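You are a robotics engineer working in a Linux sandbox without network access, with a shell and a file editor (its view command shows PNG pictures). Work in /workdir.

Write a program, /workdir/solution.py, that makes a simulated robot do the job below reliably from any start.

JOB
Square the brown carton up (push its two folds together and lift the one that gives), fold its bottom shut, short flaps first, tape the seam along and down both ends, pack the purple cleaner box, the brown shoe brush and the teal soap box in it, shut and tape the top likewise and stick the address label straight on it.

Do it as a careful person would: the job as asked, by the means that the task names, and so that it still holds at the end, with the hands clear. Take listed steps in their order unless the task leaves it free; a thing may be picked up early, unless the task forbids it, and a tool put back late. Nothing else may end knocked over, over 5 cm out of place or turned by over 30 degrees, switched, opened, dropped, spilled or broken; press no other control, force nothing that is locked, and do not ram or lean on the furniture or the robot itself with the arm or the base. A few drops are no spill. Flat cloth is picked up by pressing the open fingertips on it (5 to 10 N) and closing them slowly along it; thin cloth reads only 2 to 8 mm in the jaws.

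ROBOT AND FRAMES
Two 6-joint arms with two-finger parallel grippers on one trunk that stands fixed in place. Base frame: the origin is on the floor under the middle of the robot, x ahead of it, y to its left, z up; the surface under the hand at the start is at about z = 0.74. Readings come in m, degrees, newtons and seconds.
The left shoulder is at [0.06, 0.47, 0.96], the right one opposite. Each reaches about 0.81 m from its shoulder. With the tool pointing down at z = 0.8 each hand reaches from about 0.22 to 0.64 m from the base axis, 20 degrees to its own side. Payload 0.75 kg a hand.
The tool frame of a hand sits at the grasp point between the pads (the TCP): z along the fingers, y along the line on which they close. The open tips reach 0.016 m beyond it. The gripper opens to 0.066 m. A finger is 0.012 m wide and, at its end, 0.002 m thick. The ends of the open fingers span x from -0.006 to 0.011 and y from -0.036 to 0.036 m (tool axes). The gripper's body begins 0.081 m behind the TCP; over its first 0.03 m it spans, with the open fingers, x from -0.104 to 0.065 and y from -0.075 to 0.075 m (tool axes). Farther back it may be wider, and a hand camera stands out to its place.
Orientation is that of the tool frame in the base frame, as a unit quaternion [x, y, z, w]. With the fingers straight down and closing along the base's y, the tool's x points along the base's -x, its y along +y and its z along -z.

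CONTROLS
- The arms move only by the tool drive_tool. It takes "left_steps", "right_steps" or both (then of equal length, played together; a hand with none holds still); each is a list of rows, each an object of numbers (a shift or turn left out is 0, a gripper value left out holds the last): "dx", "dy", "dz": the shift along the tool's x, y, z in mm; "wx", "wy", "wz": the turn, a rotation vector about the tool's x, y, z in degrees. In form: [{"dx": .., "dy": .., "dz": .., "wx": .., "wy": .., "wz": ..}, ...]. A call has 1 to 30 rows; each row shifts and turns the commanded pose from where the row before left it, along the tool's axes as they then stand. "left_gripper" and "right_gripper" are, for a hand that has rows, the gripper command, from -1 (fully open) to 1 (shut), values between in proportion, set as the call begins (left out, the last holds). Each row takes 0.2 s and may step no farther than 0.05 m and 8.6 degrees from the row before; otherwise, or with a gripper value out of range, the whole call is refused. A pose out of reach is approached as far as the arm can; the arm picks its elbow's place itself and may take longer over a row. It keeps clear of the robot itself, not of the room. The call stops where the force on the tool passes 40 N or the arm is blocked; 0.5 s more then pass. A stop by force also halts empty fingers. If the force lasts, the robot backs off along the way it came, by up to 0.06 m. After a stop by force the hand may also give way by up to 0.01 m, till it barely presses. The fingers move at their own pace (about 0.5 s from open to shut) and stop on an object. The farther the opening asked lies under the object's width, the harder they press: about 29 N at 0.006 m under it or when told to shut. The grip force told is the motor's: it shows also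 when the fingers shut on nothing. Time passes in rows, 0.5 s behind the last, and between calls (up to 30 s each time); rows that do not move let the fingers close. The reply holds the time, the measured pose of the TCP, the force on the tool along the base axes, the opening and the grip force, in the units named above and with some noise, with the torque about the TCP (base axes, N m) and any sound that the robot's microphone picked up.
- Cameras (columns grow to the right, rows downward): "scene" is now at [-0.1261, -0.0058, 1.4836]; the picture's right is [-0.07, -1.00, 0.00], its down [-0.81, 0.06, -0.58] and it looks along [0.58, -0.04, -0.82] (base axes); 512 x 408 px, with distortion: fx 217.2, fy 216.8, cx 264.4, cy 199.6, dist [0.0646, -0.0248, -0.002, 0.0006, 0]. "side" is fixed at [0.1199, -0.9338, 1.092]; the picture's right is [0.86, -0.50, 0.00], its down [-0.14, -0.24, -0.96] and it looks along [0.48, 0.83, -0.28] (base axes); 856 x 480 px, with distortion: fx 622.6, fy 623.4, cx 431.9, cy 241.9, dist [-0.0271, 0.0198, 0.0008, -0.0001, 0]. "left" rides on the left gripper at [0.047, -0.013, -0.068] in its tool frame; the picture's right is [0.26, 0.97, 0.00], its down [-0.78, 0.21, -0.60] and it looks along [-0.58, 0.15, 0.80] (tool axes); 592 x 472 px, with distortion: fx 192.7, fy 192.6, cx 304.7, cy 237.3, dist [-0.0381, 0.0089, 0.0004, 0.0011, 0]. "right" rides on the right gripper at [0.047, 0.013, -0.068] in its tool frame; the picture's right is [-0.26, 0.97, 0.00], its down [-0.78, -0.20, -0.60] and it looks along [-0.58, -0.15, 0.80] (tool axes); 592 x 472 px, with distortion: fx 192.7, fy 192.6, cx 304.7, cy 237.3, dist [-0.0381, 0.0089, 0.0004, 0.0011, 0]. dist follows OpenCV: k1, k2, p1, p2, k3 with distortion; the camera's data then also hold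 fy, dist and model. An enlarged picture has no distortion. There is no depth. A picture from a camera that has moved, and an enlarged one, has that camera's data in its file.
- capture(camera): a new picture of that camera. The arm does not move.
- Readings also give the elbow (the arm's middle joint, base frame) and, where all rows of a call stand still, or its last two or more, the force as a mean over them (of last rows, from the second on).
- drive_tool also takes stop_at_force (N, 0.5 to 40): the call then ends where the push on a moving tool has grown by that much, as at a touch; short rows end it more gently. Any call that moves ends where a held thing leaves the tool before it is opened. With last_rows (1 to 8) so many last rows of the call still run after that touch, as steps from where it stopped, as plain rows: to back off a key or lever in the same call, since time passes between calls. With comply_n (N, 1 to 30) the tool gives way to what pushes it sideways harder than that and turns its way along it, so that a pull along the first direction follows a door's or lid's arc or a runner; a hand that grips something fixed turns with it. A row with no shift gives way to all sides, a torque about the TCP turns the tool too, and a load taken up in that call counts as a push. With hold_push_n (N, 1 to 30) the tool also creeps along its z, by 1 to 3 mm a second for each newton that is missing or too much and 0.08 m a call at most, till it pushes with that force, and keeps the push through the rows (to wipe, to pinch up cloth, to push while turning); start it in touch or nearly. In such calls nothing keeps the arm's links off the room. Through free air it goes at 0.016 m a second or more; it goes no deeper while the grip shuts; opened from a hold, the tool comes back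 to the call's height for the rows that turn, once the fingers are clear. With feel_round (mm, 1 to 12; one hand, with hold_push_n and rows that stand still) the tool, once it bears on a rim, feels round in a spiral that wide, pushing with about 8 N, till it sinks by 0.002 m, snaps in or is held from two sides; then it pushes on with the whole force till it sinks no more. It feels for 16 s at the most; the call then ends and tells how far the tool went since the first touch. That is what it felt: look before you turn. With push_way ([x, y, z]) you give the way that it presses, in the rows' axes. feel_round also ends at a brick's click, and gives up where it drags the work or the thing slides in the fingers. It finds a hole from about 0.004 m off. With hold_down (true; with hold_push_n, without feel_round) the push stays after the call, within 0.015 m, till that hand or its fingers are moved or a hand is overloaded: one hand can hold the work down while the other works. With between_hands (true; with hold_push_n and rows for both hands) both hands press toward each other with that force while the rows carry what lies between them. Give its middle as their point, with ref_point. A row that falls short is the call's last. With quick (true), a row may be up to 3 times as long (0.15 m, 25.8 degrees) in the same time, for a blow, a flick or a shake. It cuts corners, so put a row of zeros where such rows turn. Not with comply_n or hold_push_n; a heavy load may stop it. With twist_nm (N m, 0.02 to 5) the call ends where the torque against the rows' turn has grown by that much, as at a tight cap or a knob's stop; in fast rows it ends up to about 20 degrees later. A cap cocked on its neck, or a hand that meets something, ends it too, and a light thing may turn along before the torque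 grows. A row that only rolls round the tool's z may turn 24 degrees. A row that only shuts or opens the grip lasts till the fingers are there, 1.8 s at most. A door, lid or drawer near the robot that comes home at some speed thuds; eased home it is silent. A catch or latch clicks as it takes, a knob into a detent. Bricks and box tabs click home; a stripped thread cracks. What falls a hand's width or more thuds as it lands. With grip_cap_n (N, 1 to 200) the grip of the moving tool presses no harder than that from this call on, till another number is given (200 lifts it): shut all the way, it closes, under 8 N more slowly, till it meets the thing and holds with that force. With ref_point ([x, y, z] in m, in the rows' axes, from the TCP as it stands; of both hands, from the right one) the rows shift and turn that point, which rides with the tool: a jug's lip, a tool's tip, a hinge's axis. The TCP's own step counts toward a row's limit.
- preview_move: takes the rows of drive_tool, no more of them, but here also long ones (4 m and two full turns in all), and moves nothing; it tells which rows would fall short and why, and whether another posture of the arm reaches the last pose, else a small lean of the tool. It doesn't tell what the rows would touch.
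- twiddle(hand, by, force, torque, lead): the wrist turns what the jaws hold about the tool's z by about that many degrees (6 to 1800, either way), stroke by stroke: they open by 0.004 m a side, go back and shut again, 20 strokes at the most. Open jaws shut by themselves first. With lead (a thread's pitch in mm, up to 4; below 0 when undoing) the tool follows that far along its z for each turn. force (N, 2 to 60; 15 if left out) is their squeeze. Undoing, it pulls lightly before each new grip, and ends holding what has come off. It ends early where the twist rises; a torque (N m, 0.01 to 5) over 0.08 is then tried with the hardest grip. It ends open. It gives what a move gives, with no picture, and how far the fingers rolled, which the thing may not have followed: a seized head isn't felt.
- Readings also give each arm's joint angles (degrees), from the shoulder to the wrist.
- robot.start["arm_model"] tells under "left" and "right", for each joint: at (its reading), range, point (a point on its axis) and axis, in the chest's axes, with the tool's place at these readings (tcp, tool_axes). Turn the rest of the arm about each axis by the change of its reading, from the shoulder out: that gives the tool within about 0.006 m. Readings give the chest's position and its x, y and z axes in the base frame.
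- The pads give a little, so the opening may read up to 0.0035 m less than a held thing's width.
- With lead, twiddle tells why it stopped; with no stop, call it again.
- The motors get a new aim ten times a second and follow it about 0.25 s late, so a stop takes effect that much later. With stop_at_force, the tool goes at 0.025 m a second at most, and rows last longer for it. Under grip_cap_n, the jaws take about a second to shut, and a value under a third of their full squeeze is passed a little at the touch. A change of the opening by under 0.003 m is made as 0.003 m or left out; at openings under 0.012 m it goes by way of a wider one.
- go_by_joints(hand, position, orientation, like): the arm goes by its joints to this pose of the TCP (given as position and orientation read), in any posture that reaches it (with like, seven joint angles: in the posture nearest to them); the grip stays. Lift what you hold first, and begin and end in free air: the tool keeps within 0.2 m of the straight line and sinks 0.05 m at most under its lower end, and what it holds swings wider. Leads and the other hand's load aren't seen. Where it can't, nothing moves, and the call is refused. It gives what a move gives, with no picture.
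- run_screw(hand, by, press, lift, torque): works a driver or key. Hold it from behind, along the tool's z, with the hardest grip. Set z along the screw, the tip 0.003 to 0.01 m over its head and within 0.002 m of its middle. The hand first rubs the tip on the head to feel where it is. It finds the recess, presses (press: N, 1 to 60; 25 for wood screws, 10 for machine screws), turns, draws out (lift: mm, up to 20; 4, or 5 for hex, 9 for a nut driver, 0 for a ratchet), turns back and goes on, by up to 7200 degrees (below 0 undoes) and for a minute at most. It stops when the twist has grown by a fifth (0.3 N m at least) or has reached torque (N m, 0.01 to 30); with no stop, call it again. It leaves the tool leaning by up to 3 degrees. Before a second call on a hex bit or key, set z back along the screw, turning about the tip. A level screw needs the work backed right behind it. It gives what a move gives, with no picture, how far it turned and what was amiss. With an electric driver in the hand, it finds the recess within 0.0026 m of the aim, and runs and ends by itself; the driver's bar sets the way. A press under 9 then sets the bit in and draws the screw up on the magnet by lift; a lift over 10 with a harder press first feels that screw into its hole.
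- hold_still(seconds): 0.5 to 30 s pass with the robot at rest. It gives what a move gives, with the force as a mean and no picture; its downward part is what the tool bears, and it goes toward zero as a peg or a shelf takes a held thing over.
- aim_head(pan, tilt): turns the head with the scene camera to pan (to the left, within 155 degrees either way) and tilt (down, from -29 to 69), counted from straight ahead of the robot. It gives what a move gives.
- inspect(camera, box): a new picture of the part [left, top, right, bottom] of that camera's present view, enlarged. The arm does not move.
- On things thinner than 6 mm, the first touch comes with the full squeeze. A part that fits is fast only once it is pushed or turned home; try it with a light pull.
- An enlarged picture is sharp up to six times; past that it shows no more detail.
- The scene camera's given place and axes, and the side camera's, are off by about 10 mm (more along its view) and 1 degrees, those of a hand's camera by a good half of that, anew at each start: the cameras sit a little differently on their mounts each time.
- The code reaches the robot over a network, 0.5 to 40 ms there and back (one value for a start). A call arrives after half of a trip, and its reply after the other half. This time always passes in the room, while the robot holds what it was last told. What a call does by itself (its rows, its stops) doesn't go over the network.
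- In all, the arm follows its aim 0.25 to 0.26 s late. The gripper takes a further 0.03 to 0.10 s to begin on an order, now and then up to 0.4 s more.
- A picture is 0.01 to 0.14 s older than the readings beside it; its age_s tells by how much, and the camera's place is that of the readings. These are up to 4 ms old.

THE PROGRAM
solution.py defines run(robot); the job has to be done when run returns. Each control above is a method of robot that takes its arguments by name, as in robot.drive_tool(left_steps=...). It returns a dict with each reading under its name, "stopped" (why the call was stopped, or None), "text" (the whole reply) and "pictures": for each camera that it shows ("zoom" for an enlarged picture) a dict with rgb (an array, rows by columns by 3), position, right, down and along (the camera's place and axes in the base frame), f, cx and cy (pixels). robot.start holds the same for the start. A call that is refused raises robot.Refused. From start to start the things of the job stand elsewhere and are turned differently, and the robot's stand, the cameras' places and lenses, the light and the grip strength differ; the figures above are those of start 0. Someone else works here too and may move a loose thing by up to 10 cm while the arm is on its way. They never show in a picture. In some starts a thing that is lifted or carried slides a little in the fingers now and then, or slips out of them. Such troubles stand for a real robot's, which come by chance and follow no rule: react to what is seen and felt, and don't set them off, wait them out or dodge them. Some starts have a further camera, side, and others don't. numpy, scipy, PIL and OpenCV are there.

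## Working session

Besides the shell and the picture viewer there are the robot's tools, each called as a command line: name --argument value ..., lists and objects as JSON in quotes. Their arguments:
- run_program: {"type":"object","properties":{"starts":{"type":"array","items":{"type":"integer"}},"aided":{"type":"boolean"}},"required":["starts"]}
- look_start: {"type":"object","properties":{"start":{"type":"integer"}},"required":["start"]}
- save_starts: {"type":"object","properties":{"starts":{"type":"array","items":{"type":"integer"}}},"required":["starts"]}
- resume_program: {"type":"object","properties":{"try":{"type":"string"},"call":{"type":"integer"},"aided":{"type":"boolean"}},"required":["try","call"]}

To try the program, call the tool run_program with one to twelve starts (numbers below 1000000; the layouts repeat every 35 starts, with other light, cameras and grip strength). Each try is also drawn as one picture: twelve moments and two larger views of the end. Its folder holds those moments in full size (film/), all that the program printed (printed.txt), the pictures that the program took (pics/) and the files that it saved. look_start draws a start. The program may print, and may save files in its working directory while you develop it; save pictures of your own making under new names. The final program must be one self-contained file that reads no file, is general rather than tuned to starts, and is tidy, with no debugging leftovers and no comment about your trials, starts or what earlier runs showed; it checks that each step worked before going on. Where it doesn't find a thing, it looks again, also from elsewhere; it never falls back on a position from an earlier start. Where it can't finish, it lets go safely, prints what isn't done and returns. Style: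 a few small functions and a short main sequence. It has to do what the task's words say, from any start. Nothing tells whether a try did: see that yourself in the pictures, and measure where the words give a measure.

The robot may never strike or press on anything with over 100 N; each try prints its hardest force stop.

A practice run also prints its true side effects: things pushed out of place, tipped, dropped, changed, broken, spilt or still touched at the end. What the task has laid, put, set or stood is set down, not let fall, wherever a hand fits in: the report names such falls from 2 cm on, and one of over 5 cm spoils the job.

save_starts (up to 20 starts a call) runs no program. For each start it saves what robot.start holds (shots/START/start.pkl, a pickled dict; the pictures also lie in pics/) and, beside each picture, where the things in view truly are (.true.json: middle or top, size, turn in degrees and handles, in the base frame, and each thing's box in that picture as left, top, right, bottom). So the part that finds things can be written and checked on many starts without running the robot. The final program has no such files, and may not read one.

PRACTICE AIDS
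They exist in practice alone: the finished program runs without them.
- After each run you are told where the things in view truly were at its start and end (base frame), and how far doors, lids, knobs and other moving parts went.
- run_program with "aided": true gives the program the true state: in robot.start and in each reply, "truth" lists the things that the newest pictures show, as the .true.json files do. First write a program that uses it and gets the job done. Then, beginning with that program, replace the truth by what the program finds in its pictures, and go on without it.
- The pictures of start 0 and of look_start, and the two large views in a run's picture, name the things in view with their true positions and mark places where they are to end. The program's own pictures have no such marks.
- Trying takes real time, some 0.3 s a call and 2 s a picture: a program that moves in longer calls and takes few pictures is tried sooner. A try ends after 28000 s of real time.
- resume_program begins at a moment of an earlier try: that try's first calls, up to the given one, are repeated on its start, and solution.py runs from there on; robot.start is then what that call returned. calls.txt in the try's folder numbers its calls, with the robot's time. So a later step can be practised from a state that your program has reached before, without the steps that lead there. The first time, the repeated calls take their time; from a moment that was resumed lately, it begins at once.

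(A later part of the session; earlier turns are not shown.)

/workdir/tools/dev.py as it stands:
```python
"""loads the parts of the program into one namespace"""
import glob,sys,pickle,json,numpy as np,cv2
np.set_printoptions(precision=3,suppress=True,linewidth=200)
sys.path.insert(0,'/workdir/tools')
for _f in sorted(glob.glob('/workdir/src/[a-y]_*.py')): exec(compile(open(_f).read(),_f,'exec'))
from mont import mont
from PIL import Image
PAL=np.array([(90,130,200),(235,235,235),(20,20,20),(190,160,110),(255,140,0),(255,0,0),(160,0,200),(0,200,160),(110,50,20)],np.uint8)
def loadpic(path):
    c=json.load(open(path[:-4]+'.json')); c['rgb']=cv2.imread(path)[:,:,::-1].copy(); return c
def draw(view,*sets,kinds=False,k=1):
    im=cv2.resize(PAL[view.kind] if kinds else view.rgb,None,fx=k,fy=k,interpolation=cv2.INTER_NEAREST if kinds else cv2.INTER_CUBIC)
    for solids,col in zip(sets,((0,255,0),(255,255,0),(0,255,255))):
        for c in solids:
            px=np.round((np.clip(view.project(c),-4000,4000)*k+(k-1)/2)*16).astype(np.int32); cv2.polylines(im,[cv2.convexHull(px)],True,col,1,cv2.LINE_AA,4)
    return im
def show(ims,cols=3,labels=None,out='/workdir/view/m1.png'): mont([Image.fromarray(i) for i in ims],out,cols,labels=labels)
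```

```bash
cd /workdir && cat src/g_job.py | head -80; cat src/e_eyes.py; cat tools/tail.py | head -120; cat tools/t40.py
```

```text
# ------------------------------------------------------------------ the table and what stands on it

STRIP = ("far end", "seam", "near end")


class Job:
    """The robot, and what is known of the things."""

    def __init__(self, robot):
        self.robot, self.rig = robot, Rig(robot)
        self.eyes = Eyes(self.rig)
        self.edge = self.clutter = self.label = self.gun = self.gun_place = self.carton = None
        self.goods = {}                     # those that still lie on the table
        self.lifted = None                  # the name of the last one that was taken for packing
        self.bare = set(STRIP)              # what is still to be taped on the upper side
        self.passes = 0                     # how often the gun has gone over that side
        self.roller_error = 0.0             # how much lower the gun's roller is than the arm makes out
        self.put_back = None                # how to be rid of what the hands hold

    def find_carton(self, guess=None):
        self.carton = self.eyes.find(guess or self.carton)
        return self.carton

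    def approach(self, thing, hover, **how):
        """Brings the hands to hover(thing) and returns the thing as seen then; follows it if it was moved."""
        for _ in range(4):
            self.rig.swing(hover(thing), **how)
            before, thing = thing, self.eyes.find(thing)
            if thing.is_at(before, .012, 8):
                return thing
        raise Failed(f"the {thing.name} does not stay put")

    def obstacles(self, but):
        """Points on everything on the table but this thing."""
        carton = self.carton.flat() if isinstance(self.carton, Sleeve) else self.carton
        things = [thing for thing in (carton, *self.goods.values()) if thing.name != but.name]
        return np.vstack([self.clutter, self.label.with_feeder(), *(thing.points() for thing in things)])


def front_edge(view):
    """The x at which the table begins: there the mat begins, and is brighter than its own front face."""
    xs = np.arange(.17, .42, .003)
    grid = cuboid(xs, np.arange(-.44, .06, .02), (TABLE,))
    on_mat, light = (view.sample(image, grid).reshape(len(xs), -1) for image in (view.kind == MAT, view.light))
    first = xs[np.argmax(on_mat.mean(1) > .3)]
    level = np.percentile(light, 25, axis=1)
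    return xs[2:-2][np.argmax((level[4:] - level[:-4]) * (np.abs(xs[2:-2] - first - .005) < .018))]


def clutter_in(view, edge):
    """Points over those parts of the left side of the table that are not bare."""
    covered = cv2.morphologyEx(1 - np.isin(view.kind, (MAT, PALE)).astype(np.uint8), cv2.MORPH_OPEN, disc(3))
    grid = cuboid(np.arange(edge + .02, .66, .01), np.arange(.2, .8, .01), (TABLE,))
    return grid[(view.sample(covered, grid) > 0) & np.isin(view.sample(view.kind, grid), (TEAL, DARK, TAPE, RED))]


def survey(job):
    rig, eyes = job.rig, job.eyes
    calibrate_mount(eyes, RIGHT)
    for hand in SIDE:
        rig.jump(hand, REST[hand])
    rig.grip(dict.fromkeys(SIDE, OPEN))
    calibrate_mount(eyes, RIGHT)
    calibrate(rig, eyes)
    rig.swing(REST)
    left, middle, right = (eyes.look(vec(.45, y, TABLE), .44) for y in (.45, .1, -.33))
    job.edge = front_edge(right)
    job.clutter = clutter_in(left, job.edge) + UP * .04
    job.label = eyes.find(searched(middle, Label(.57, .1, 0), .25))
    job.goods = {good.name: eyes.find(searched(middle, good, .3)) for good in (CLEANER, BRUSH, SOAP)}
    job.gun = job.gun_place = eyes.find(searched(right, Gun(.45, -.45, 0), .3))
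    job.find_carton(searched(right, Sleeve(.45, -.15, -90), .3))


def squaring_spot(job):
    """Where the flat carton lies well for both hands, clear of the gun."""
    gun = job.gun.points()
    for y in np.arange(-.11, .1, .01):


# ------------------------------------------------------------------ finding things

FINGER = {side: np.array([(x, side * y, z) for z, xs, ys in ((.016, (-.0013, .0087), (0,)),
                                                             (-.014, (-.012, .0137), (.002, .014)))
                          for x in xs for y in ys]) + vec(0, side * OPEN / 2, 0) for side in (1, -1)}


def middle_of(thing):
    corners = np.vstack(thing.solids())
    return (corners.min(0) + corners.max(0)) / 2


def votes_for(view, thing):
    contra = [kind for kind in thing.background if kind not in thing.colours]
    return view.votes(thing.colours, contra, .004 * view.scale(middle_of(thing)))


def ringed(view, thing):
    """A template that is +1 on the thing's silhouette and -1 on a ring round it."""
    mask = view.outline(thing.solids())
    return 2.0 * mask - cv2.dilate(mask, disc(min(.009 * view.scale(middle_of(thing)), 15)))


def fitted(view, guess):
    """The thing near this guess whose silhouette fits the picture best."""
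    votes, names = votes_for(view, guess), ("x", "y", "yaw") + guess.loose
    start = vec(*(getattr(guess, name) for name in names))

    def thing(values):
        return replace(guess, **dict(zip(names, values.tolist())))

    def score(values):
        return view.score(votes, thing(values).solids()) - 3 * np.abs(values - start)[3:].sum()

    return thing(climb(score, start, (.006, .006, 3) + (8,) * len(guess.loose)))


def searched(view, guess, reach):
    """The best place and yaw for a thing within this distance of the guess."""
    votes, middle, found = votes_for(view, guess), middle_of(guess), []
    for yaw in guess.yaws:
        thing = replace(guess, yaw=yaw)
        shift, score = best_shift(votes, ringed(view, thing), min(reach * view.scale(middle), 400))
        found.append((score, thing.moved(view.on_level(view.project(middle) + shift, middle[2]) - middle)))
    best = [fitted(view, thing) for _, thing in sorted(found, key=lambda item: -item[0])[:2]]
    return max(best, key=lambda thing: agreement(view, thing))


def agreement(view, thing):
    """1 where the picture shows just this silhouette, near 0 or below where it does not bear it out."""
    votes, template = votes_for(view, thing), ringed(view, thing)
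    pixels = view.project(np.vstack(thing.solids()))
    inside, ring = votes[template > 0], votes[template < 0]
    if (pixels < 0).any() or (pixels > view.size).any() or not len(ring) or (inside > 0).mean() < .3:
        return -1.0
    return 1 - 4 * (inside < 0).sum() / (inside != 0).sum() - 1.5 * (ring > 0).mean()


def fingertips(view, pose, reach):
    """Those of the two open fingertips that show clearly: each one's place in the tool's frame, and its pixel."""
    votes = np.where(view.kind == DARK, 1, -1).astype(np.float32)
    tips = {side: FINGER[side][:2].mean(0) for side in FINGER}
    scale, templates = view.scale(pose[0]), {}
    for side, tip in tips.items():
        window = np.zeros(view.kind.shape, np.uint8)
        cv2.circle(window, np.int32(view.project(pose[0] + pose[1] @ tip)).tolist(), int(.015 * scale), 1, -1)
        templates[side] = window * (2.0 * view.outline([FINGER[side] @ pose[1].T + pose[0]]) - 1)
    rough, _ = best_shift(votes, sum(templates.values()), reach * scale)
    found = []
    for side, template in templates.items():
        shift, score = best_shift(votes, np.roll(template, rough[::-1].astype(int), (0, 1)), .007 * scale)
        if score > .8 * np.abs(template).sum():
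            found.append((tips[side], view.project(pose[0] + pose[1] @ tips[side]) + rough + shift))
    return found


def mount_of(reply, hand):
    """The pose of a hand's camera in the tool's frame."""
    view, R = View(reply["pictures"][hand]), Rotation.from_quat(reply[f"{hand}_orientation"]).as_matrix()
    return R.T @ (view.origin - reply[f"{hand}_position"]), R.T @ view.axes


class Eyes:
    """The head camera, held still, and the cameras on the hands."""

    def __init__(self, rig):
        self.rig, self.robot, self.fix = rig, rig.robot, np.zeros(6)
        self.mount = {hand: mount_of(rig.robot.start, hand) for hand in SIDE}
        self.robot.aim_head(pan=0, tilt=52)
        self.whole = View(self.robot.capture(camera="scene")["pictures"]["scene"])

    def look(self, point, radius):
        """An enlarged picture of the surroundings of a point."""
        whole = self.whole
        half = whole.size * min(.5, radius * whole.scale(point) / whole.size[0])
        middle = np.clip(whole.project(point), half, whole.size - half)
        reply = self.robot.inspect(camera="scene", box=np.r_[middle - half, middle + half].astype(int).tolist())
        return View(reply["pictures"]["zoom"], whole.white).corrected(self.fix)

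    def from_hand(self, hand):
        view, (p, R) = View(self.robot.capture(camera=hand)["pictures"][hand], self.whole.white), self.rig.pose(hand)
        view.origin, view.axes = p + R @ self.mount[hand][0], R @ self.mount[hand][1]
        return view

    def views(self, thing):
        """Pictures that may show a thing: a close one, a wide one, and what the hands see."""
        radius = np.ptp(np.vstack(thing.solids()), axis=0).max() * .65 + .11
        yield self.look(middle_of(thing), radius)
        yield self.look(middle_of(thing), .55)
        for hand in SIDE:
            yield self.from_hand(hand)

    def find(self, guess, reach=.3):
        """The thing as it is now; it is looked for where it was, then all round, then from the hands."""
        for number, view in enumerate(self.views(guess)):
            thing = fitted(view, guess)
            if agreement(view, thing) < .7:
                thing = max(thing, searched(view, guess, reach), key=lambda t: agreement(view, t))
            if agreement(view, thing) > .45:
                closer = next(self.views(thing)) if number else view
                again = fitted(closer, thing)
                return again if agreement(closer, again) > .45 else thing
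        raise Failed(f"the {guess.name} is not to be seen")


def gun_in_tool(sag, skew, *shift):
    """The gun's pose in the tool's frame, once it has sagged about the jaws' axis and slewed between them."""
    axes = rot_y(-sag) @ rot_x(180) @ rot_z(-skew)
    return vec(*shift) - axes @ GUN_GRIP, axes


def held_gun(view, pose):
    """The place of the roller and the gun's axes in the tool's frame, as the hand's camera shows them."""
    reddish = (view.hue[..., 0] > .2) & (view.hue.sum(2) > .17) & (view.light > .06)
    red = np.where(reddish, 1, -1).astype(np.float32)
    whole = np.maximum(red, view.votes((TAPE,), (MAT, PALE)))

    def parts(values, *solids):
        p, R = gun_in_tool(*values)
        return [(solid @ R.T + p) @ pose[1].T + pose[0] for solid in solids]

    def score(values):
        return view.score(red, parts(values, HANDLE, HUB)) + .3 * view.score(whole, parts(values, ROLL))

    rough = sorted(itertools.product(range(-15, 66, 5), (-5, 3, 11), (-.01, .005, .02), (0,), (.006,)), key=score)
    best = max((climb(score, start, (2, 2, .003, .001, .002)) for start in rough[-4:]), key=score)
    p, R = gun_in_tool(*best)
    return p + R @ ROLLER, R


def lined_up(view, pose, held):
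    """The held gun, shifted and swung sideways till it matches the head camera's picture."""
    roller, axes = pose[0] + pose[1] @ held[0], pose[1] @ held[1]
    seen = np.where(view.kind == DARK, 0, np.clip((view.hue[..., 0] - .26) / .05, -1, 1)).astype(np.float32)
    area = (.01 * view.scale(roller)) ** 2

    def gun(x):
        return roller + axes[:, 2] * x[0], axes @ rot_y(x[1])

    def score(x):
        p, R = gun(x)
        solids = [(solid - ROLLER) @ R.T + p + view.axes[:, 1] * x[2] for solid in (HANDLE, ROLL, HUB, BAND)]
        return view.score(seen, solids) / area - (x[2] / .005) ** 2

    p, R = gun(climb(score, (0, 0, 0), (.006, 2, .004), 4))
    return pose[1].T @ (p - pose[0]), pose[1].T @ R
# ---- development only: logging, truth, resuming
import sys,pickle,glob,time,traceback,os
np.set_printoptions(precision=3,suppress=True,linewidth=200)
LOG=open('log.txt','a'); DATA=open('data.pkl','ab')
def log(*a): print(*a,file=LOG,flush=True)
def caller(skip=('move','swing','follow','play','grip','take','touch','wait','jump','roll','approach','call','f','find','look','views','from_hand','dev_find','<lambda>','see_gun','find_carton','<genexpr>','<dictcomp>','dev_gun','hover','line_up','dev_line','dev_press','press','down_end')):
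    f=sys._getframe(1); out=[]
    while f and len(out)<1:
        if f.f_code.co_name not in skip and f.f_code.co_name!='caller': out.append(f'{f.f_code.co_name}:{f.f_lineno-f.f_code.co_firstlineno}')
        f=f.f_back
    return out[0]
def cpose(T):
    th=[t['now'] if 'left' in n or 'right' in n else 180-t['now'] for n,t in T.items() if n.endswith(' wall')]; th=th[0] if th else 90
    e=vec(cos(th),0,sin(th)); n=vec(-sin(th),0,cos(th)); V=vec(0,1,0)
    mid={'front':-.075*e-vec(0,0,.002),'back':.075*e+vec(0,0,.002),'left':vec(-.11,0,0)+.002*n,'right':vec(.11,0,0)-.002*n}; P=[];Q=[]
    for k,m in mid.items():
        w=T.get('brown carton' if k=='front' else f'brown carton {k} wall')
        if w: P.append(m); Q.append(w['centre'])
        for f,s in(('top',1),('bottom',-1)):
            t=T.get(f'brown carton {k} {f} flap')
            if t: P.append(m+V*s*(.046 if k in('front','back') else .042)); Q.append(t['pivot'])
    if len(P)<3: return None
    P,Q=np.array(P),np.array(Q); R=Rotation.align_vectors(Q-Q.mean(0),P-P.mean(0))[0].as_matrix(); return Q.mean(0)-R@P.mean(0),R,th
def carton_text(T):
    c=cpose(T)
    if not c: return '-'
    c,M,th=c; yaw=wrap(math.degrees(math.atan2(M[1,0],M[0,0]))+45,180)-45
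    return f"c{c} yaw{yaw:.1f} uz{M[2,0]:.2f} vz{M[2,1]:.2f} th{th:.0f} "+' '.join(f"{n[13]}{n.split()[3][0]}{t['now']:.0f}" for n,t in sorted(T.items()) if n.endswith(' flap') and abs(t['now'])>4)
NAMES={'cleaner box':'purple cleaner box','shoe brush':'brown shoe brush','soap box':'teal soap box','label':'address label'}
class Spy:
    def __init__(s,robot): s.r=robot; s.start=robot.start; s.Refused=robot.Refused; s.n=0; s.T={}; s.job=None; s.last=robot.start; s.pics=-1; s.hp=0; s.t0=time.time()
    def call(s,name,**k):
        try: r=getattr(s.r,name)(**k)
        except s.Refused as e: log('   REFUSED',name,caller(),e); raise
        s.n+=1; s.last=r if 'time_s' in r else s.last; s.pics+=name=='inspect'; s.hp+=name=='capture'
        if name in('capture','inspect') and 'truth' in r: s.T={t['name']:t for t in r['truth']}
        return r
    def __getattr__(s,name):
        def f(**k):
            r=s.call(name,**k)
            if name in('drive_tool','go_by_joints','hold_still') and s.job:
                rig=s.job.rig; rig.reply=r; who=caller(); hands=[h for h in SIDE if k.get(h+'_steps') or k.get('hand')==h]
                n=len(k.get(hands[0]+'_steps',[])) if hands else 0
                for h in hands: a=rig.arms[h]; pickle.dump((s.n,who,h,name,n,a.joints-a.offset,a.way,a.bias,inverse(h,a.command,a.reading(r)),a.reading(r),r[h+'_contact_force'],r[h+'_ft_torque'],r['stopped']),DATA); DATA.flush()
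                heard=re.findall(r'heard[^\n]*',r['text'])
                log(f"{s.n:4d} {r['time_s']:6.1f} {who:20s} {name[0]}{n:<2d}",*[f"{h[0].upper()}{np.round(1000*(rig.pose(h)[0]-rig.goal(h)[0])).astype(int)} w{1000*rig.width(h):.0f} F{np.linalg.norm(r[h+'_contact_force']):.0f}" for h in hands],*heard,*re.findall(r'out of reach[^\n]*',r['text']),re.sub(r'the force on the tool passed its limit| ?\(the readings.*|; the commanded.*','',r['stopped'] or ''))
                if CONFIG.get('snap')=='all' and who.split(':')[0] not in('calibrate','survey') or who.split(':')[0] in CONFIG.get('snap','').split():
                    if n>1 and getattr(s.job,'carton',None):
                        s.job.eyes.look(s.job.carton.at(z=.83) if 'good' not in who else rig.pose(LEFT)[0],.27); t=true_roller(s.job) if who.split(':')[0] in('far_end','near_end','tack') else None; log(f'        pic{s.pics}',carton_text(s.T)) if not t else log(f'     roller pic{s.pics} TRUE{np.round(1000*t[0]).astype(int)} {t[1]:.0f} lean{t[2]:.0f}',*re.findall(r'[fb][bt]\d+',carton_text(s.T)))
                        if CONFIG.get('side') and 'side' in s.start['pictures']: s.call('capture',camera='side')
            return r
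        return f
_find=Eyes.find
def dev_find(self,guess,reach=.3):
    spy=self.robot; t0=time.process_time()
    try: t=_find(self,guess,reach)
    except Failed: log(f'     FIND FAILED pic{spy.pics}',guess,'|',carton_text(spy.T)); raise
    finally: FINDS.append((spy.pics,guess,locals().get('t'),self.fix,self.whole.white)); pickle.dump([(p,*[None if x is None else (type(x).__name__,vars(x)) for x in(g,f)],a,b) for p,g,f,a,b in FINDS],open('finds.pkl','wb'))
    T=spy.T; txt=f"({t.x:.3f} {t.y:.3f} {t.yaw:.0f})"+''.join(f' {k}{getattr(t,k):.0f}' for k in t.loose)
    if t.name=='carton':
        c=cpose(T)
        if c: txt+=f" err{np.round(1000*((t.centre() if isinstance(t,Sleeve) else t.at(z=t.middle))-c[0])).astype(int)} | "+carton_text(T)
    else:
        k=T.get(NAMES.get(t.name)) or next((v for n,v in T.items() if t.name=='tape gun' and 'gun' in n and 'centre' in v),None)
        if k: txt+=f" err{np.round(1000*(t.at()-k['centre'])[:2]).astype(int)} {wrap(t.yaw-k['yaw']-90*(t.name=='label'),180):.0f} z{k['centre'][2]:.3f} tilt{k['tilt']}"
    log(f'     find pic{spy.pics} {caller()} {t.name}',txt,f'{time.process_time()-t0:.1f}s'); return t
FINDS=[]; Eyes.find=dev_find
_see=see_gun
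def dev_gun(job):
    roller,axes=_see(job); p,R=job.rig.pose(RIGHT); k=next((v for n,v in job.robot.T.items() if 'gun' in n and 'centre' in v),None)
    log(f'     gun cap{job.robot.hp} sag{math.degrees(math.asin(axes[2,0])):.0f} skew{math.degrees(math.asin(axes[1,0])):.0f} roller{roller}',np.round(1000*(p+R@(roller-axes@ROLLER)-k['centre'])).astype(int) if k else '')
    return roller,axes
see_gun=dev_gun
def true_roller(job):
    spy=job.robot; box=job.carton; T=spy.T; k=T.get('red tape gun'); c=cpose(T)
    if not(k and c and 'handles' in k): return None
    yaw=wrap(math.degrees(math.atan2(c[1][1,0],c[1][0,0]))+45,180)-45; ut,wt=heading(yaw); a=unit(vec(*k['centre'])-k['handles'][0])
    n=unit(np.cross(-wt,a)); ang=math.atan2(.0175,.0936); a2=a*math.cos(ang)-n*math.sin(ang); b2=np.cross(-wt,a2)
    r=k['centre']+a2*ROLLER[0]+b2*ROLLER[1]-c[0]-UP*.048
    return vec(r@ut,r@wt,r[2]),math.degrees(math.asin(a2@wt)),math.degrees(math.asin(a2@ut))
_line=Strip.line_up; LINES=[]
def dev_line(self):
    job=self.job; before=self.held; _line(self); spy=job.robot; box=job.carton; u,w=heading(box.yaw); B=np.array([u,w,UP]); p,R=job.rig.pose(RIGHT); t=true_roller(job)
    f=lambda h:f"{np.round(1000*B@(p+R@h[0]-box.at(z=box.top))).astype(int)} {math.degrees(math.asin(R@h[1][:,0]@w)):.0f}"
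    log(f'     line pic{spy.pics} {f(before)} > {f(self.held)}',t and f"TRUE{np.round(1000*t[0]).astype(int)} {t[1]:.0f} lean{t[2]:.0f}")
    LINES.append((spy.pics,job.eyes.fix,job.eyes.whole.white,(p,R),before,vars(box),t)); pickle.dump(LINES,open('lines.pkl','wb'))
Strip.line_up=dev_line
_press=Strip.press
def dev_press(self,place,height,depths):
    job=self.job; rig=self.rig; old=self.roll; seen=[]
    def roll(*p,**k):
        old(*p,**k)
        last=len(p)==1 and not k and ('rip' in rig.heard or p[0]==place(height,depths[-1]))
        if last and CONFIG.get('press'):
            job.eyes.look(job.carton.at(z=.83),.27); t=true_roller(job); u,w=heading(job.carton.yaw); d=[x for x in depths if place(height,x)==p[0]][0]; tw=np.linalg.norm(turn_of(rig.pose(RIGHT)[1]@rig.goal(RIGHT)[1].T))
            seen.append(f"d{1000*d:.0f} "+(f"TRUE{np.round(1000*t[0]).astype(int)} y{t[1]:.0f} l{t[2]:.0f}" if t else '')+f" tw{tw:.1f} w{1000*rig.width(RIGHT):.1f}")
    self.roll=roll
    try: r=_press(self,place,height,depths)
    finally: del self.roll
    log(f"D {place.__name__[3:-4]} h{1000*height:.0f} sag{math.degrees(math.asin(self.held[1][2,0])):.0f}",*seen,'R'*r); return r
Strip.press=dev_press
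_taped=taped; TAPED=[]
def taped(view,box,places):
    b=_taped(view,box,places); spy=SPY[0]; hand=view.size[0]>550
    log(f'     bare pic{spy.pics if not hand else "cap%d"%spy.hp}',{id(SEAM):'seam',id(NEAR_END):'near',id(FAR_END):'far'}.get(id(places),'tack'),''.join('.#'[int(k)] for k in b))
    TAPED.append((hand,spy.pics,view.origin,view.axes,view.white,vars(box),places,b)); pickle.dump(TAPED,open('taped.pkl','wb')); return b
SPY=[]
def log_gun(job):
    spy=job.robot; job.eyes.look(vec(.45,-.2,TABLE),.6); k=spy.T.get('red tape gun')
    if not k and 'side' in spy.start['pictures']: spy.call('capture',camera='side'); k=spy.T.get('red tape gun')
    log(f'     GUN pic{spy.pics}',k and {a:b for a,b in k.items() if a in('centre','yaw','tilt','handles','size')},carton_text(spy.T))
_letgo=let_go
def let_go(job):
    slipped=job.put_back and not job.rig.holds(); _letgo(job)
    if slipped: log_gun(job)
_inside=shows_inside
def shows_inside(job,good):
    box=job.carton; _fh=job.eyes.from_hand; view=_fh(LEFT); job.eyes.from_hand=lambda h:view; r=_inside(job,good); del job.eyes.from_hand
    m=view.outline(Thing(box.x,box.y,box.yaw,(.22,.15,.04)).solids())
    log(f'     inside cap{job.robot.hp} {good.name} {r}',*[f"{g.name[:2]}{(cv2.morphologyEx(np.isin(view.kind,g.colours).astype(np.uint8),cv2.MORPH_OPEN,disc(2))*m).sum()/max(1,view.outline(in_carton(box,g).solids()).sum()):.2f}" for g in(CLEANER,BRUSH,SOAP)]); return r
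from dev import *
def rolling2(box, held, along, height, lean, across=0.0, tilt=0):
    u, w = heading(box.yaw); nose = tilted(u, lean)
    R = turn(u*tilt) @ np.column_stack([nose, np.cross(-w, nose), -w]) @ held[1].T
    return box.at(along, across, box.top + height) - R @ held[0], R
for name,b in (('.23B',Box(.348,-.08,-19,legs=True)),('.23T',Box(.345,-.06,-17,legs=False)),('.28B',Box(.40,-.07,-19,legs=True)),('.28T',Box(.40,-.04,-16,legs=False)),('.28B24',Box(.40,-.10,-14,legs=True)),('.33B',Box(.45,-.02,-27,legs=True)),('.33T',Box(.445,0,-27,legs=False))):
  for sag in (5,25,47):
    g,ax=gun_in_tool(sag,0,0,0,.006); held=(g+ax@ROLLER,ax); sp=lambda *a,**k:np.linalg.norm(to_wrist(RIGHT,rolling2(b,held,*a,**k)))
    first=lambda f,r:next((x for x in r if f(x)<.562),99)
    print(name,sag,'lean for tack/hover/seam/farhover',[first(lambda l:sp(a,h,l),range(0,60)) for a,h in((.06,.13),(.06,.075),(.093,.035),(.093,-.011),(.145,.035))],'tilt',[first(lambda t:sp(a,h,l,0,t),range(0,50)) for a,h,l in((.142,-.01,-4),(.142,-.01,2),(.142,-.044,2),(.142,.03,12))],'near %.3f'%sp(-.142,.02,68),'keep %.3f'%off_platform(rolling2(b,held,-.106,-.028,70)))
```

```bash
cd /workdir && grep -n "def holding_down" -A32 src/j_fold.py; grep -n "def shut_long_flaps" -A40 src/j_fold.py | head -90; cat src/d_things.py
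```

```text
77:def holding_down(box):
78-    """The left hand keeping its flap shut, and the carton from sliding."""
79-    return pushing(folding(box, 91, [LEFT], .034), -17 * UP)
80-
81-
82-def hold_shut(job, box):
83-    """Presses both long flaps shut; then the left hand makes room for the gun, and the right one leaves."""
84-    rig = job.rig
85-    rig.move(folding(box, 75), folding(box, 90), folding(box, 100), step=.01)
86-    if max(map(rig.lag, SIDE)) > .026:
87-        raise Failed("the long flaps do not shut")
88-    rig.wait(5)
89-    rig.move(holding_down(box), step=.006)
90-    rig.move(folding(box, 70, [RIGHT]), folding(box, 30, [RIGHT], .09), backed(folding(box, 30, [RIGHT], .09), .06))
91-    job.find_carton(replace(box, near=90, far=90, left=90, right=50))
92-
93-
94-def shut_long_flaps(job):
95-    """Folds the long flaps over short ones that stay down by themselves."""
96-    rig = job.rig
97-    rig.move(outward(job.carton, rig.poses(), .05), jaws=dict.fromkeys(SIDE, OPEN))
98-    box = job.approach(job.carton, lambda b: folding(b, -30, radius=.15))
99-    rig.move(folding(box, -18), settle=True)
100-    rig.move(*(folding(box, angle) for angle in (5, 20, 40, 60)), step=.013)
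101-    hold_shut(job, box)
102-
103-
104-def spit(box, height, angle, half):
105-    """Both open hands end-on against the long walls, with the carton turned over by this angle."""
106-    w = heading(box.yaw)[1]
107-    middle = box.at(z=TABLE + height) - turn(-w * angle) @ UP * .016
108-
109-    def pose(hand):
94:def shut_long_flaps(job):
95-    """Folds the long flaps over short ones that stay down by themselves."""
96-    rig = job.rig
97-    rig.move(outward(job.carton, rig.poses(), .05), jaws=dict.fromkeys(SIDE, OPEN))
98-    box = job.approach(job.carton, lambda b: folding(b, -30, radius=.15))
99-    rig.move(folding(box, -18), settle=True)
100-    rig.move(*(folding(box, angle) for angle in (5, 20, 40, 60)), step=.013)
101-    hold_shut(job, box)
102-
103-
104-def spit(box, height, angle, half):
105-    """Both open hands end-on against the long walls, with the carton turned over by this angle."""
106-    w = heading(box.yaw)[1]
107-    middle = box.at(z=TABLE + height) - turn(-w * angle) @ UP * .016
108-
109-    def pose(hand):
110-        x = turn(-w * (angle + 15 * SIDE[hand])) @ UP
111-        lean = 11 * x[2]
112-        return by_tip(middle + SIDE[hand] * w * half, frame(-SIDE[hand] * w * cos(lean) - x * sin(lean), x))
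113-
114-    return both(pose)
115-
116-
117-def squeezing(box, height, angle):
118-    w, touching = heading(box.yaw)[1], spit(box, height, angle, .079)
119-    return both(lambda hand: pushing(touching, -SIDE[hand] * w * 15)[hand])
120-
121-
122-def turn_over(job):
123-    """Squeezes the carton between the hands and rolls it onto its taped bottom."""
124-    if not job.carton.legs:
125-        return
126-    rig, spot, height = job.rig, work_spot(job, legs=False), job.carton.middle - TABLE
127-    box = job.approach(job.carton, lambda b: spit(b, height + .1, 0, .115), jaws=dict.fromkeys(SIDE, OPEN))
128-    rig.move(spit(box, height, 0, .1), settle=True)
129-    rig.move(squeezing(box, height, 0), step=.006)
130-    angles = np.linspace(0, 180, 13)
131-    heights = np.interp(angles, (0, 25, 110, 145, 180), (.145, .195, .195, .16, .09))
132-    rig.move(*(squeezing(box.toward(spot, min(1, angle / 70)), height, angle) for angle, height in zip(angles, heights)),
133-             step=.02)
134-    job.carton = spot


# ------------------------------------------------------------------ the things and their shapes

HALF_LENGTH, HALF_WIDTH, FLAP, CARD_THICKNESS = .110, .075, .075, .004
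SHORT_HINGE, LONG_HINGE = .042, .046        # from the middle of the walls' height
HALF_TUBE = LONG_HINGE + FLAP


@dataclass(frozen=True)
class Thing:
    """Something on the table: the middle of its footprint, its yaw, its size and its colours."""
    x: float
    y: float
    yaw: float
    size: tuple = (0, 0, 0)
    colours: tuple = ()
    name: str = ""
    yaws = range(-90, 90, 15)               # the ways it may be turned
    background = (MAT, PALE, CARD)          # colours that it is seen against
    loose = ()                              # what else about it can change

    def at(self, along=0.0, across=0.0, z=TABLE):
        u, w = heading(self.yaw)
        return vec(self.x, self.y, z) + u * along + w * across

    def place(self, points):
        return points @ rot_z(self.yaw).T + self.at()

    def moved(self, by):
        return replace(self, x=self.x + by[0], y=self.y + by[1])

    def is_at(self, other, distance, angle):
        return math.hypot(self.x - other.x, self.y - other.y) < distance and abs(self.yaw - other.yaw) < angle

    def toward(self, other, part):
        return replace(self.moved((other.at() - self.at()) * part), yaw=self.yaw + (other.yaw - self.yaw) * part)

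    def solids(self):
        length, width, height = self.size
        return [self.place(cuboid((-length / 2, length / 2), (-width / 2, width / 2), (0, height)))]

    def points(self):
        """Points all over the block that it takes up."""
        sides = [np.linspace(-side / 2, side / 2, 2 + int(side / .012)) for side in self.size]
        return self.place(cuboid(*sides) + UP * self.size[2] / 2)

    def distance(self, points):
        """How far the nearest of these points is from its footprint; below 0 inside."""
        out = np.abs((points - self.at()) @ rot_z(self.yaw))[:, :2] - vec(*self.size[:2]) / 2
        return (np.linalg.norm(np.maximum(out, 0), axis=1) + np.minimum(out.max(1), 0)).min(initial=1.0)


def tube(shear, upper, lower):
    """The carton's walls and flaps round its middle, z along its opening. Flaps: near, far, left, right."""
    u, across = vec(1, 0, 0), vec(cos(shear), sin(shear), 0)
    end_out, side_out = vec(sin(shear), -cos(shear), 0), vec(0, 1, 0)
    walls = [(-u * HALF_LENGTH, across * HALF_WIDTH, -end_out, SHORT_HINGE),
             (u * HALF_LENGTH, across * HALF_WIDTH, end_out, SHORT_HINGE),
             (across * HALF_WIDTH, u * HALF_LENGTH, side_out, LONG_HINGE),
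             (-across * HALF_WIDTH, u * HALF_LENGTH, -side_out, LONG_HINGE)]
    half, solids = CARD_THICKNESS / 2, []
    for (inner, span, out, hinge), *angles in zip(walls, upper, lower):
        middle = inner + out * half
        solids.append(middle + CORNERS @ [span, out * half, UP * hinge])
        for end, angle in zip((UP, -UP), angles):
            way, normal = end * cos(angle) - out * sin(angle), end * sin(angle) + out * cos(angle)
            solids.append(middle + end * hinge + way * FLAP / 2 + CORNERS @ [span * .985, normal * half, way * FLAP / 2])
    return solids


@dataclass(frozen=True)
class Sleeve(Thing):
    """The carton lying on its front wall, placed by that wall; shear is 2 when flat and 90 when square."""
    colours: tuple = (CARD,)
    name: str = "carton"
    shear: float = 2.0
    yaws = range(-140, -39, 10)

    @property
    def loose(self):
        return ("shear",) if self.shear > 2 else ()

    def centre(self):
        return self.at(HALF_WIDTH * cos(self.shear), 0, TABLE + CARD_THICKNESS + HALF_WIDTH * sin(self.shear))

    def solids(self):
        return [s @ (rot_z(self.yaw) @ rot_x(90)).T + self.centre() for s in tube(self.shear, (0,) * 4, (0,) * 4)]

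    def flat(self):
        """The block that it takes up when flat."""
        return Thing(*self.at(HALF_WIDTH)[:2], self.yaw, (2 * (HALF_LENGTH + HALF_WIDTH), 2 * HALF_TUBE, .013))


@dataclass(frozen=True)
class Box(Thing):
    """The carton with an end up: on its open top flaps (legs), or on its shut bottom. Flaps fold in up to 90."""
    size: tuple = (.228, .158, .096)
    colours: tuple = (CARD, TAPE)
    name: str = "carton"
    legs: bool = True
    near: float = 0.0
    far: float = 0.0
    left: float = 0.0
    right: float = 0.0
    yaws = range(-130, 50, 10)

    @property
    def loose(self):
        return tuple(flap for flap in ("near", "far", "left", "right") if getattr(self, flap) < 80)

    @property
    def middle(self):
        return TABLE + LONG_HINGE + (FLAP if self.legs else .001)

    @property
    def top(self):
        return self.middle + LONG_HINGE + CARD_THICKNESS / 2

    def solids(self):
        parts = tube(90, (self.near, self.far, self.left, self.right), (0 if self.legs else 90,) * 4)
        return [self.place(s + UP * (self.middle - TABLE)) for s in parts]

    def on_flap(self, flap, angle, radius, off):
        """A point this far from an upper flap's hinge and off its outer face, and the way that the flap folds."""
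        u, w = heading(self.yaw)
        inward = {"near": u, "far": -u, "left": -w, "right": w}[flap]
        half, hinge = (HALF_LENGTH, SHORT_HINGE) if flap in ("near", "far") else (HALF_WIDTH, LONG_HINGE)
        way, normal = UP * cos(angle) + inward * sin(angle), UP * sin(angle) - inward * cos(angle)
        return self.at(z=self.middle + hinge) - inward * half + way * radius + normal * off, inward


GUN_HEIGHT = .029                           # of its middle plane, as it lies on its side
ROLLER = vec(.1415, -.0505, 0)              # gun axes: x to the nose, y to the roll's side, z out of the roll
GUN_GRIP = vec(-.044, -.0176, -.005)
HANDLE = cuboid((-.151, -.025), (-.0262, -.0102), (-.014, .018))
ROLL = cylinder(.037, .007, .053, (-.023, .025))
HUB = cylinder(.037, .007, .0365, (.026,))
NOSE = cylinder(*ROLLER[:2], .0125, (-.023, .025))
BAND = np.vstack([NOSE, ROLL[[21, 51]]])


@dataclass(frozen=True)
class Gun(Thing):
    colours: tuple = (TAPE, RED)
    name: str = "tape gun"
    yaws = range(-180, 180, 12)

    def solids(self):
        return [self.place(part + UP * GUN_HEIGHT) for part in (HANDLE, ROLL)]

    def points(self):
        handle = np.vstack(np.linspace(HANDLE[:4], HANDLE[4:], 12))
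        return self.place(np.vstack([handle, ROLL, NOSE]) + UP * GUN_HEIGHT)


@dataclass(frozen=True)
class Label(Thing):
    size: tuple = (.09, .06, .075)          # its height is that at which it lies
    colours: tuple = (PALE,)
    name: str = "label"
    yaws = range(-50, 51, 10)
    background = (MAT, CARD, DARK)

    def solids(self):
        return [super().solids()[0][1::2]]

    def with_feeder(self):
        """Points all over the label and the feeder that it sticks out of."""
        feeder = Thing(*self.at(.038)[:2], self.yaw, (.118, .12, .075))
        return np.vstack([self.points(), feeder.points()])


@dataclass(frozen=True)
class Brush(Thing):
    def solids(self):
        """Only its wooden back shows clearly."""
        return [self.place(cuboid((-.05, .05), (-.0175, .0175), (0, .018)))]


CLEANER = Thing(.4, .15, 0, (.135, .042, .042), (PURPLE,), "cleaner box")
BRUSH = Brush(.4, .15, 0, (.104, .04, .033), (WOOD,), "shoe brush")
SOAP = Thing(.4, .15, 0, (.07, .045, .028), (TEAL,), "soap box")


def hand_clearance(pose, width, points):
    """How far the nearest of these points is from the hand with this opening; below 0 inside."""
    x, y, z = ((points - pose[0]) @ pose[1]).T
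    taper = np.clip((.016 - z) / .055, 0, 1)
    fingers = np.max([np.abs(x - .002) - .006 - .02 * taper, np.abs(y) - width / 2 - .002 - .023 * taper, z - .016], 0)
    rail = np.max([np.abs(x) - .03, np.abs(y) - .075, z + .081, -.11 - z], 0)
    cameras = np.max([x - .062, -.11 - x, np.abs(y) - .03, z + .072, -.145 - z], 0)
    return np.min([fingers, rail, cameras], initial=1.0)
```

```bash
cd /workdir && sed -n 120,220p tools/tail.py; cat tools/st_d.py; cat tools/build.py; cat tools/sm.py
```

```text
    log(f'     inside cap{job.robot.hp} {good.name} {r}',*[f"{g.name[:2]}{(cv2.morphologyEx(np.isin(view.kind,g.colours).astype(np.uint8),cv2.MORPH_OPEN,disc(2))*m).sum()/max(1,view.outline(in_carton(box,g).solids()).sum()):.2f}" for g in(CLEANER,BRUSH,SOAP)]); return r
def pack_state(o):
    if isinstance(o,Thing): return ('T',type(o).__name__,dict(vars(o)))
    if isinstance(o,dict): return {k:pack_state(v) for k,v in o.items()}
    return o
def unpack_state(o):
    if isinstance(o,tuple) and len(o)==3 and isinstance(o[0],str) and o[0]=='T': return globals()[o[1]](**o[2])
    if isinstance(o,dict): return {k:unpack_state(v) for k,v in o.items()}
    return o
_print=print
def print(*a,**k):
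    _print(*([str(a[0])[:90]] if 'file' not in k else a),**k)
    if 'file' not in k: log('!!',str(a[0])[:90])
TRIES=CONFIG.get('tries',2); _attempt=attempt; STATES=[]
def checkpoint(job,number,name):
        spy=job.robot; spy.job=job; log(f"== {number} {name} after call {spy.n} t={spy.last['time_s']} real {time.time()-spy.t0:.0f}")
        STATES.append(dict(number=number,n=spy.n,pics=spy.pics,t=spy.last['time_s'],pos=spy.last['left_position']+spy.last['right_position'],job=pack_state({k:v for k,v in vars(job).items() if k not in('robot','rig','eyes','put_back')}),
                           arms={h:dict(vars(x)) for h,x in job.rig.arms.items()},eyes=(job.eyes.fix,job.eyes.mount,dict(vars(job.eyes.whole)) if not STATES else None)))
        pickle.dump(STATES,open('states.pkl','wb'))
def attempt(job,step,*a):
    spy=job.robot; number=next((i for i,s in enumerate(STEPS) if s[1:]==(step,*a)),None)
    if number is not None:
        checkpoint(job,number,step.__name__)
        if number==1: log('fix',job.eyes.fix*vec(1e3,1e3,1e3,1,1,1),*[x.offset for x in job.rig.arms.values()],job.eyes.mount[RIGHT][0],'edge',job.edge)
        if number>CONFIG.get('to',99): raise GaveUp
    return _attempt(job,step,*a)
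_run=run
if os.path.exists('/workdir/tools/exp.py') and CONFIG.get('exp'): exec(open('/workdir/tools/exp.py').read())
def run(robot):
    spy=Spy(robot); s=robot.start; SPY.append(spy)
    try:
        if s['time_s']==0: return globals()[CONFIG['exp']](Job(spy)) if CONFIG.get('exp') else _run(spy)
        pos=s['left_position']+s['right_position']
        S=[(np.abs(np.subtract(x['pos'],pos)).max()+abs(x['t']-s['time_s'])*1e-4,f,x,X[0]) for f in glob.glob(f"/workdir/runs/{CONFIG.get('src',0):03d}_*/states.pkl") for X in [pickle.load(open(f,'rb'))] for x in X]
        d,f,x,first=min(S,key=lambda k:k[0]); log('state from',f,x['number'],d); spy.n=x['n']
        job=Job.__new__(Job); job.robot=spy; job.rig=Rig(spy); job.put_back=job.lifted=None; job.bare=set(STRIP); job.passes=0; job.roller_error=0.; vars(job).update(unpack_state(x['job'])); job.gun_place=getattr(job,'gun_place',job.gun)
        for h,a in job.rig.arms.items(): vars(a).update(x['arms'][h])
        e=job.eyes=Eyes.__new__(Eyes); e.rig,e.robot,e.fix,e.mount=job.rig,spy,*x['eyes'][:2]; e.whole=View.__new__(View); vars(e.whole).update(first['eyes'][2])
        spy.job=job
        if CONFIG.get('exp'): return globals()[CONFIG['exp']](job)
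        for number,(_,step,*a) in enumerate(STEPS):
            if number>=x['number']: attempt(job,step,*a)
        let_go(job)
    except GaveUp: pass
    except Exception: log(traceback.format_exc()); _print(traceback.format_exc()[-600:])
    finally:
        if spy.job and spy.job.carton: spy.job.eyes.look(spy.job.carton.at(z=.83),.2); log('END',spy.n,spy.last['time_s'],carton_text(spy.T)); log(*[f"\n    {n}: { {k:v for k,v in t.items() if k not in('box','name')} }" for n,t in spy.T.items() if 'now' not in t])
import sys,glob,re
only=eval(sys.argv[2]) if len(sys.argv)>2 else None
for d in sorted(glob.glob(f'/workdir/runs/{int(sys.argv[1]):03d}_*'),key=lambda x:int(x.split('start')[1])):
    if only and int(d.split('start')[1]) not in only: continue
    out=[];last=None
    for l in open(d+'/log.txt'):
        l=re.sub(r'\[ *','[',re.sub(' +',' ',l)).strip()
        if l.startswith('D '):
            w=l.split()
            if w[1]!=last: out.append(f'\n   {w[1]} {w[3]}:'); last=w[1]
            out.append(w[2][1:]+' '+re.sub(r'TRUE| w\d+\.\d| y-?\d+','',' '.join(w[4:]))+' |')
        elif re.search(r'bare \S+ (far|near)',l): out.append('>'+' '.join(l.split()[2:])); last=None
        elif l.startswith('!!'): out.append('\n   '+l[:60])
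        elif l.startswith('== 13'): out.append('\n  TOP')
    print(d.split('start')[1],*out)
"""build.py [dev] [k=v ...] -> solution.py"""
import sys,glob
src=''.join(open(f).read() for f in sorted(glob.glob('/workdir/src/[a-y]_*.py')))
if 'dev' in sys.argv:
    src+='\n\nCONFIG=dict(%s)\n'%','.join(a for a in sys.argv[1:] if '=' in a)+open('/workdir/tools/tail.py').read()
open('/workdir/solution.py','w').write(src); compile(src,'solution.py','exec'); print(len(src.splitlines()),'lines')
"""sm.py RUN : one paragraph a start"""
import sys,glob,re,numpy as np
for d in sorted(glob.glob(f'/workdir/runs/{int(sys.argv[1]):03d}_start*')):
    L=open(d+'/log.txt').read().split('\n'); step=None; out=[]; n=0; edge=''
    for l in L:
        if l.startswith('== '): step=l.split()[1]
        m=re.match(r' *(\d+) +[\d.]+ ',l)
        if m: n=m.group(1)
        if l.startswith('fix'): edge=l.split('edge')[1][:6]
        if l.startswith('!!') and 'Not done' not in l: out.append(f'[{step}@{n}] {l[3:75]}')
        if 'bare pic' in l and ' tack ' not in l and '.' in l.split()[-1]: out.append(f'[{step}@{n}] '+' '.join(l.split()[-2:]))
        if 'Error' in l: out.append(l)
    end=next((l for l in L if l.startswith('END')),''); T={}
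    for l in L[L.index(end):] if end else []:
        m=re.match(r' +([^:]+): (\{.*\})',l)
        if m: T[m.group(1)]=eval(m.group(2))
    y=re.search(r'yaw(-?[\d.]+)',end); lab=T.get('address label'); txt=''
    if lab and y:
        c=np.array(re.search(r'c\[(.*?)\]',end).group(1).split(),float); a=np.radians(float(y.group(1))); r=np.array(lab['centre'])-c
        txt=f"label dyaw {(lab['yaw']-float(y.group(1)))%180-90:.0f} at {1e3*(r[0]*np.cos(a)+r[1]*np.sin(a)):.0f},{1e3*(r[1]*np.cos(a)-r[0]*np.sin(a)):.0f} z{lab.get('foot_top_z')}"
    print(d.split('_')[-1],'edge'+edge,'step',step,'GAVE UP' if any('Not done' in l for l in L) else '',' '.join(end.split()[1:3]),txt)
    if out: print('    ','; '.join(out))
```

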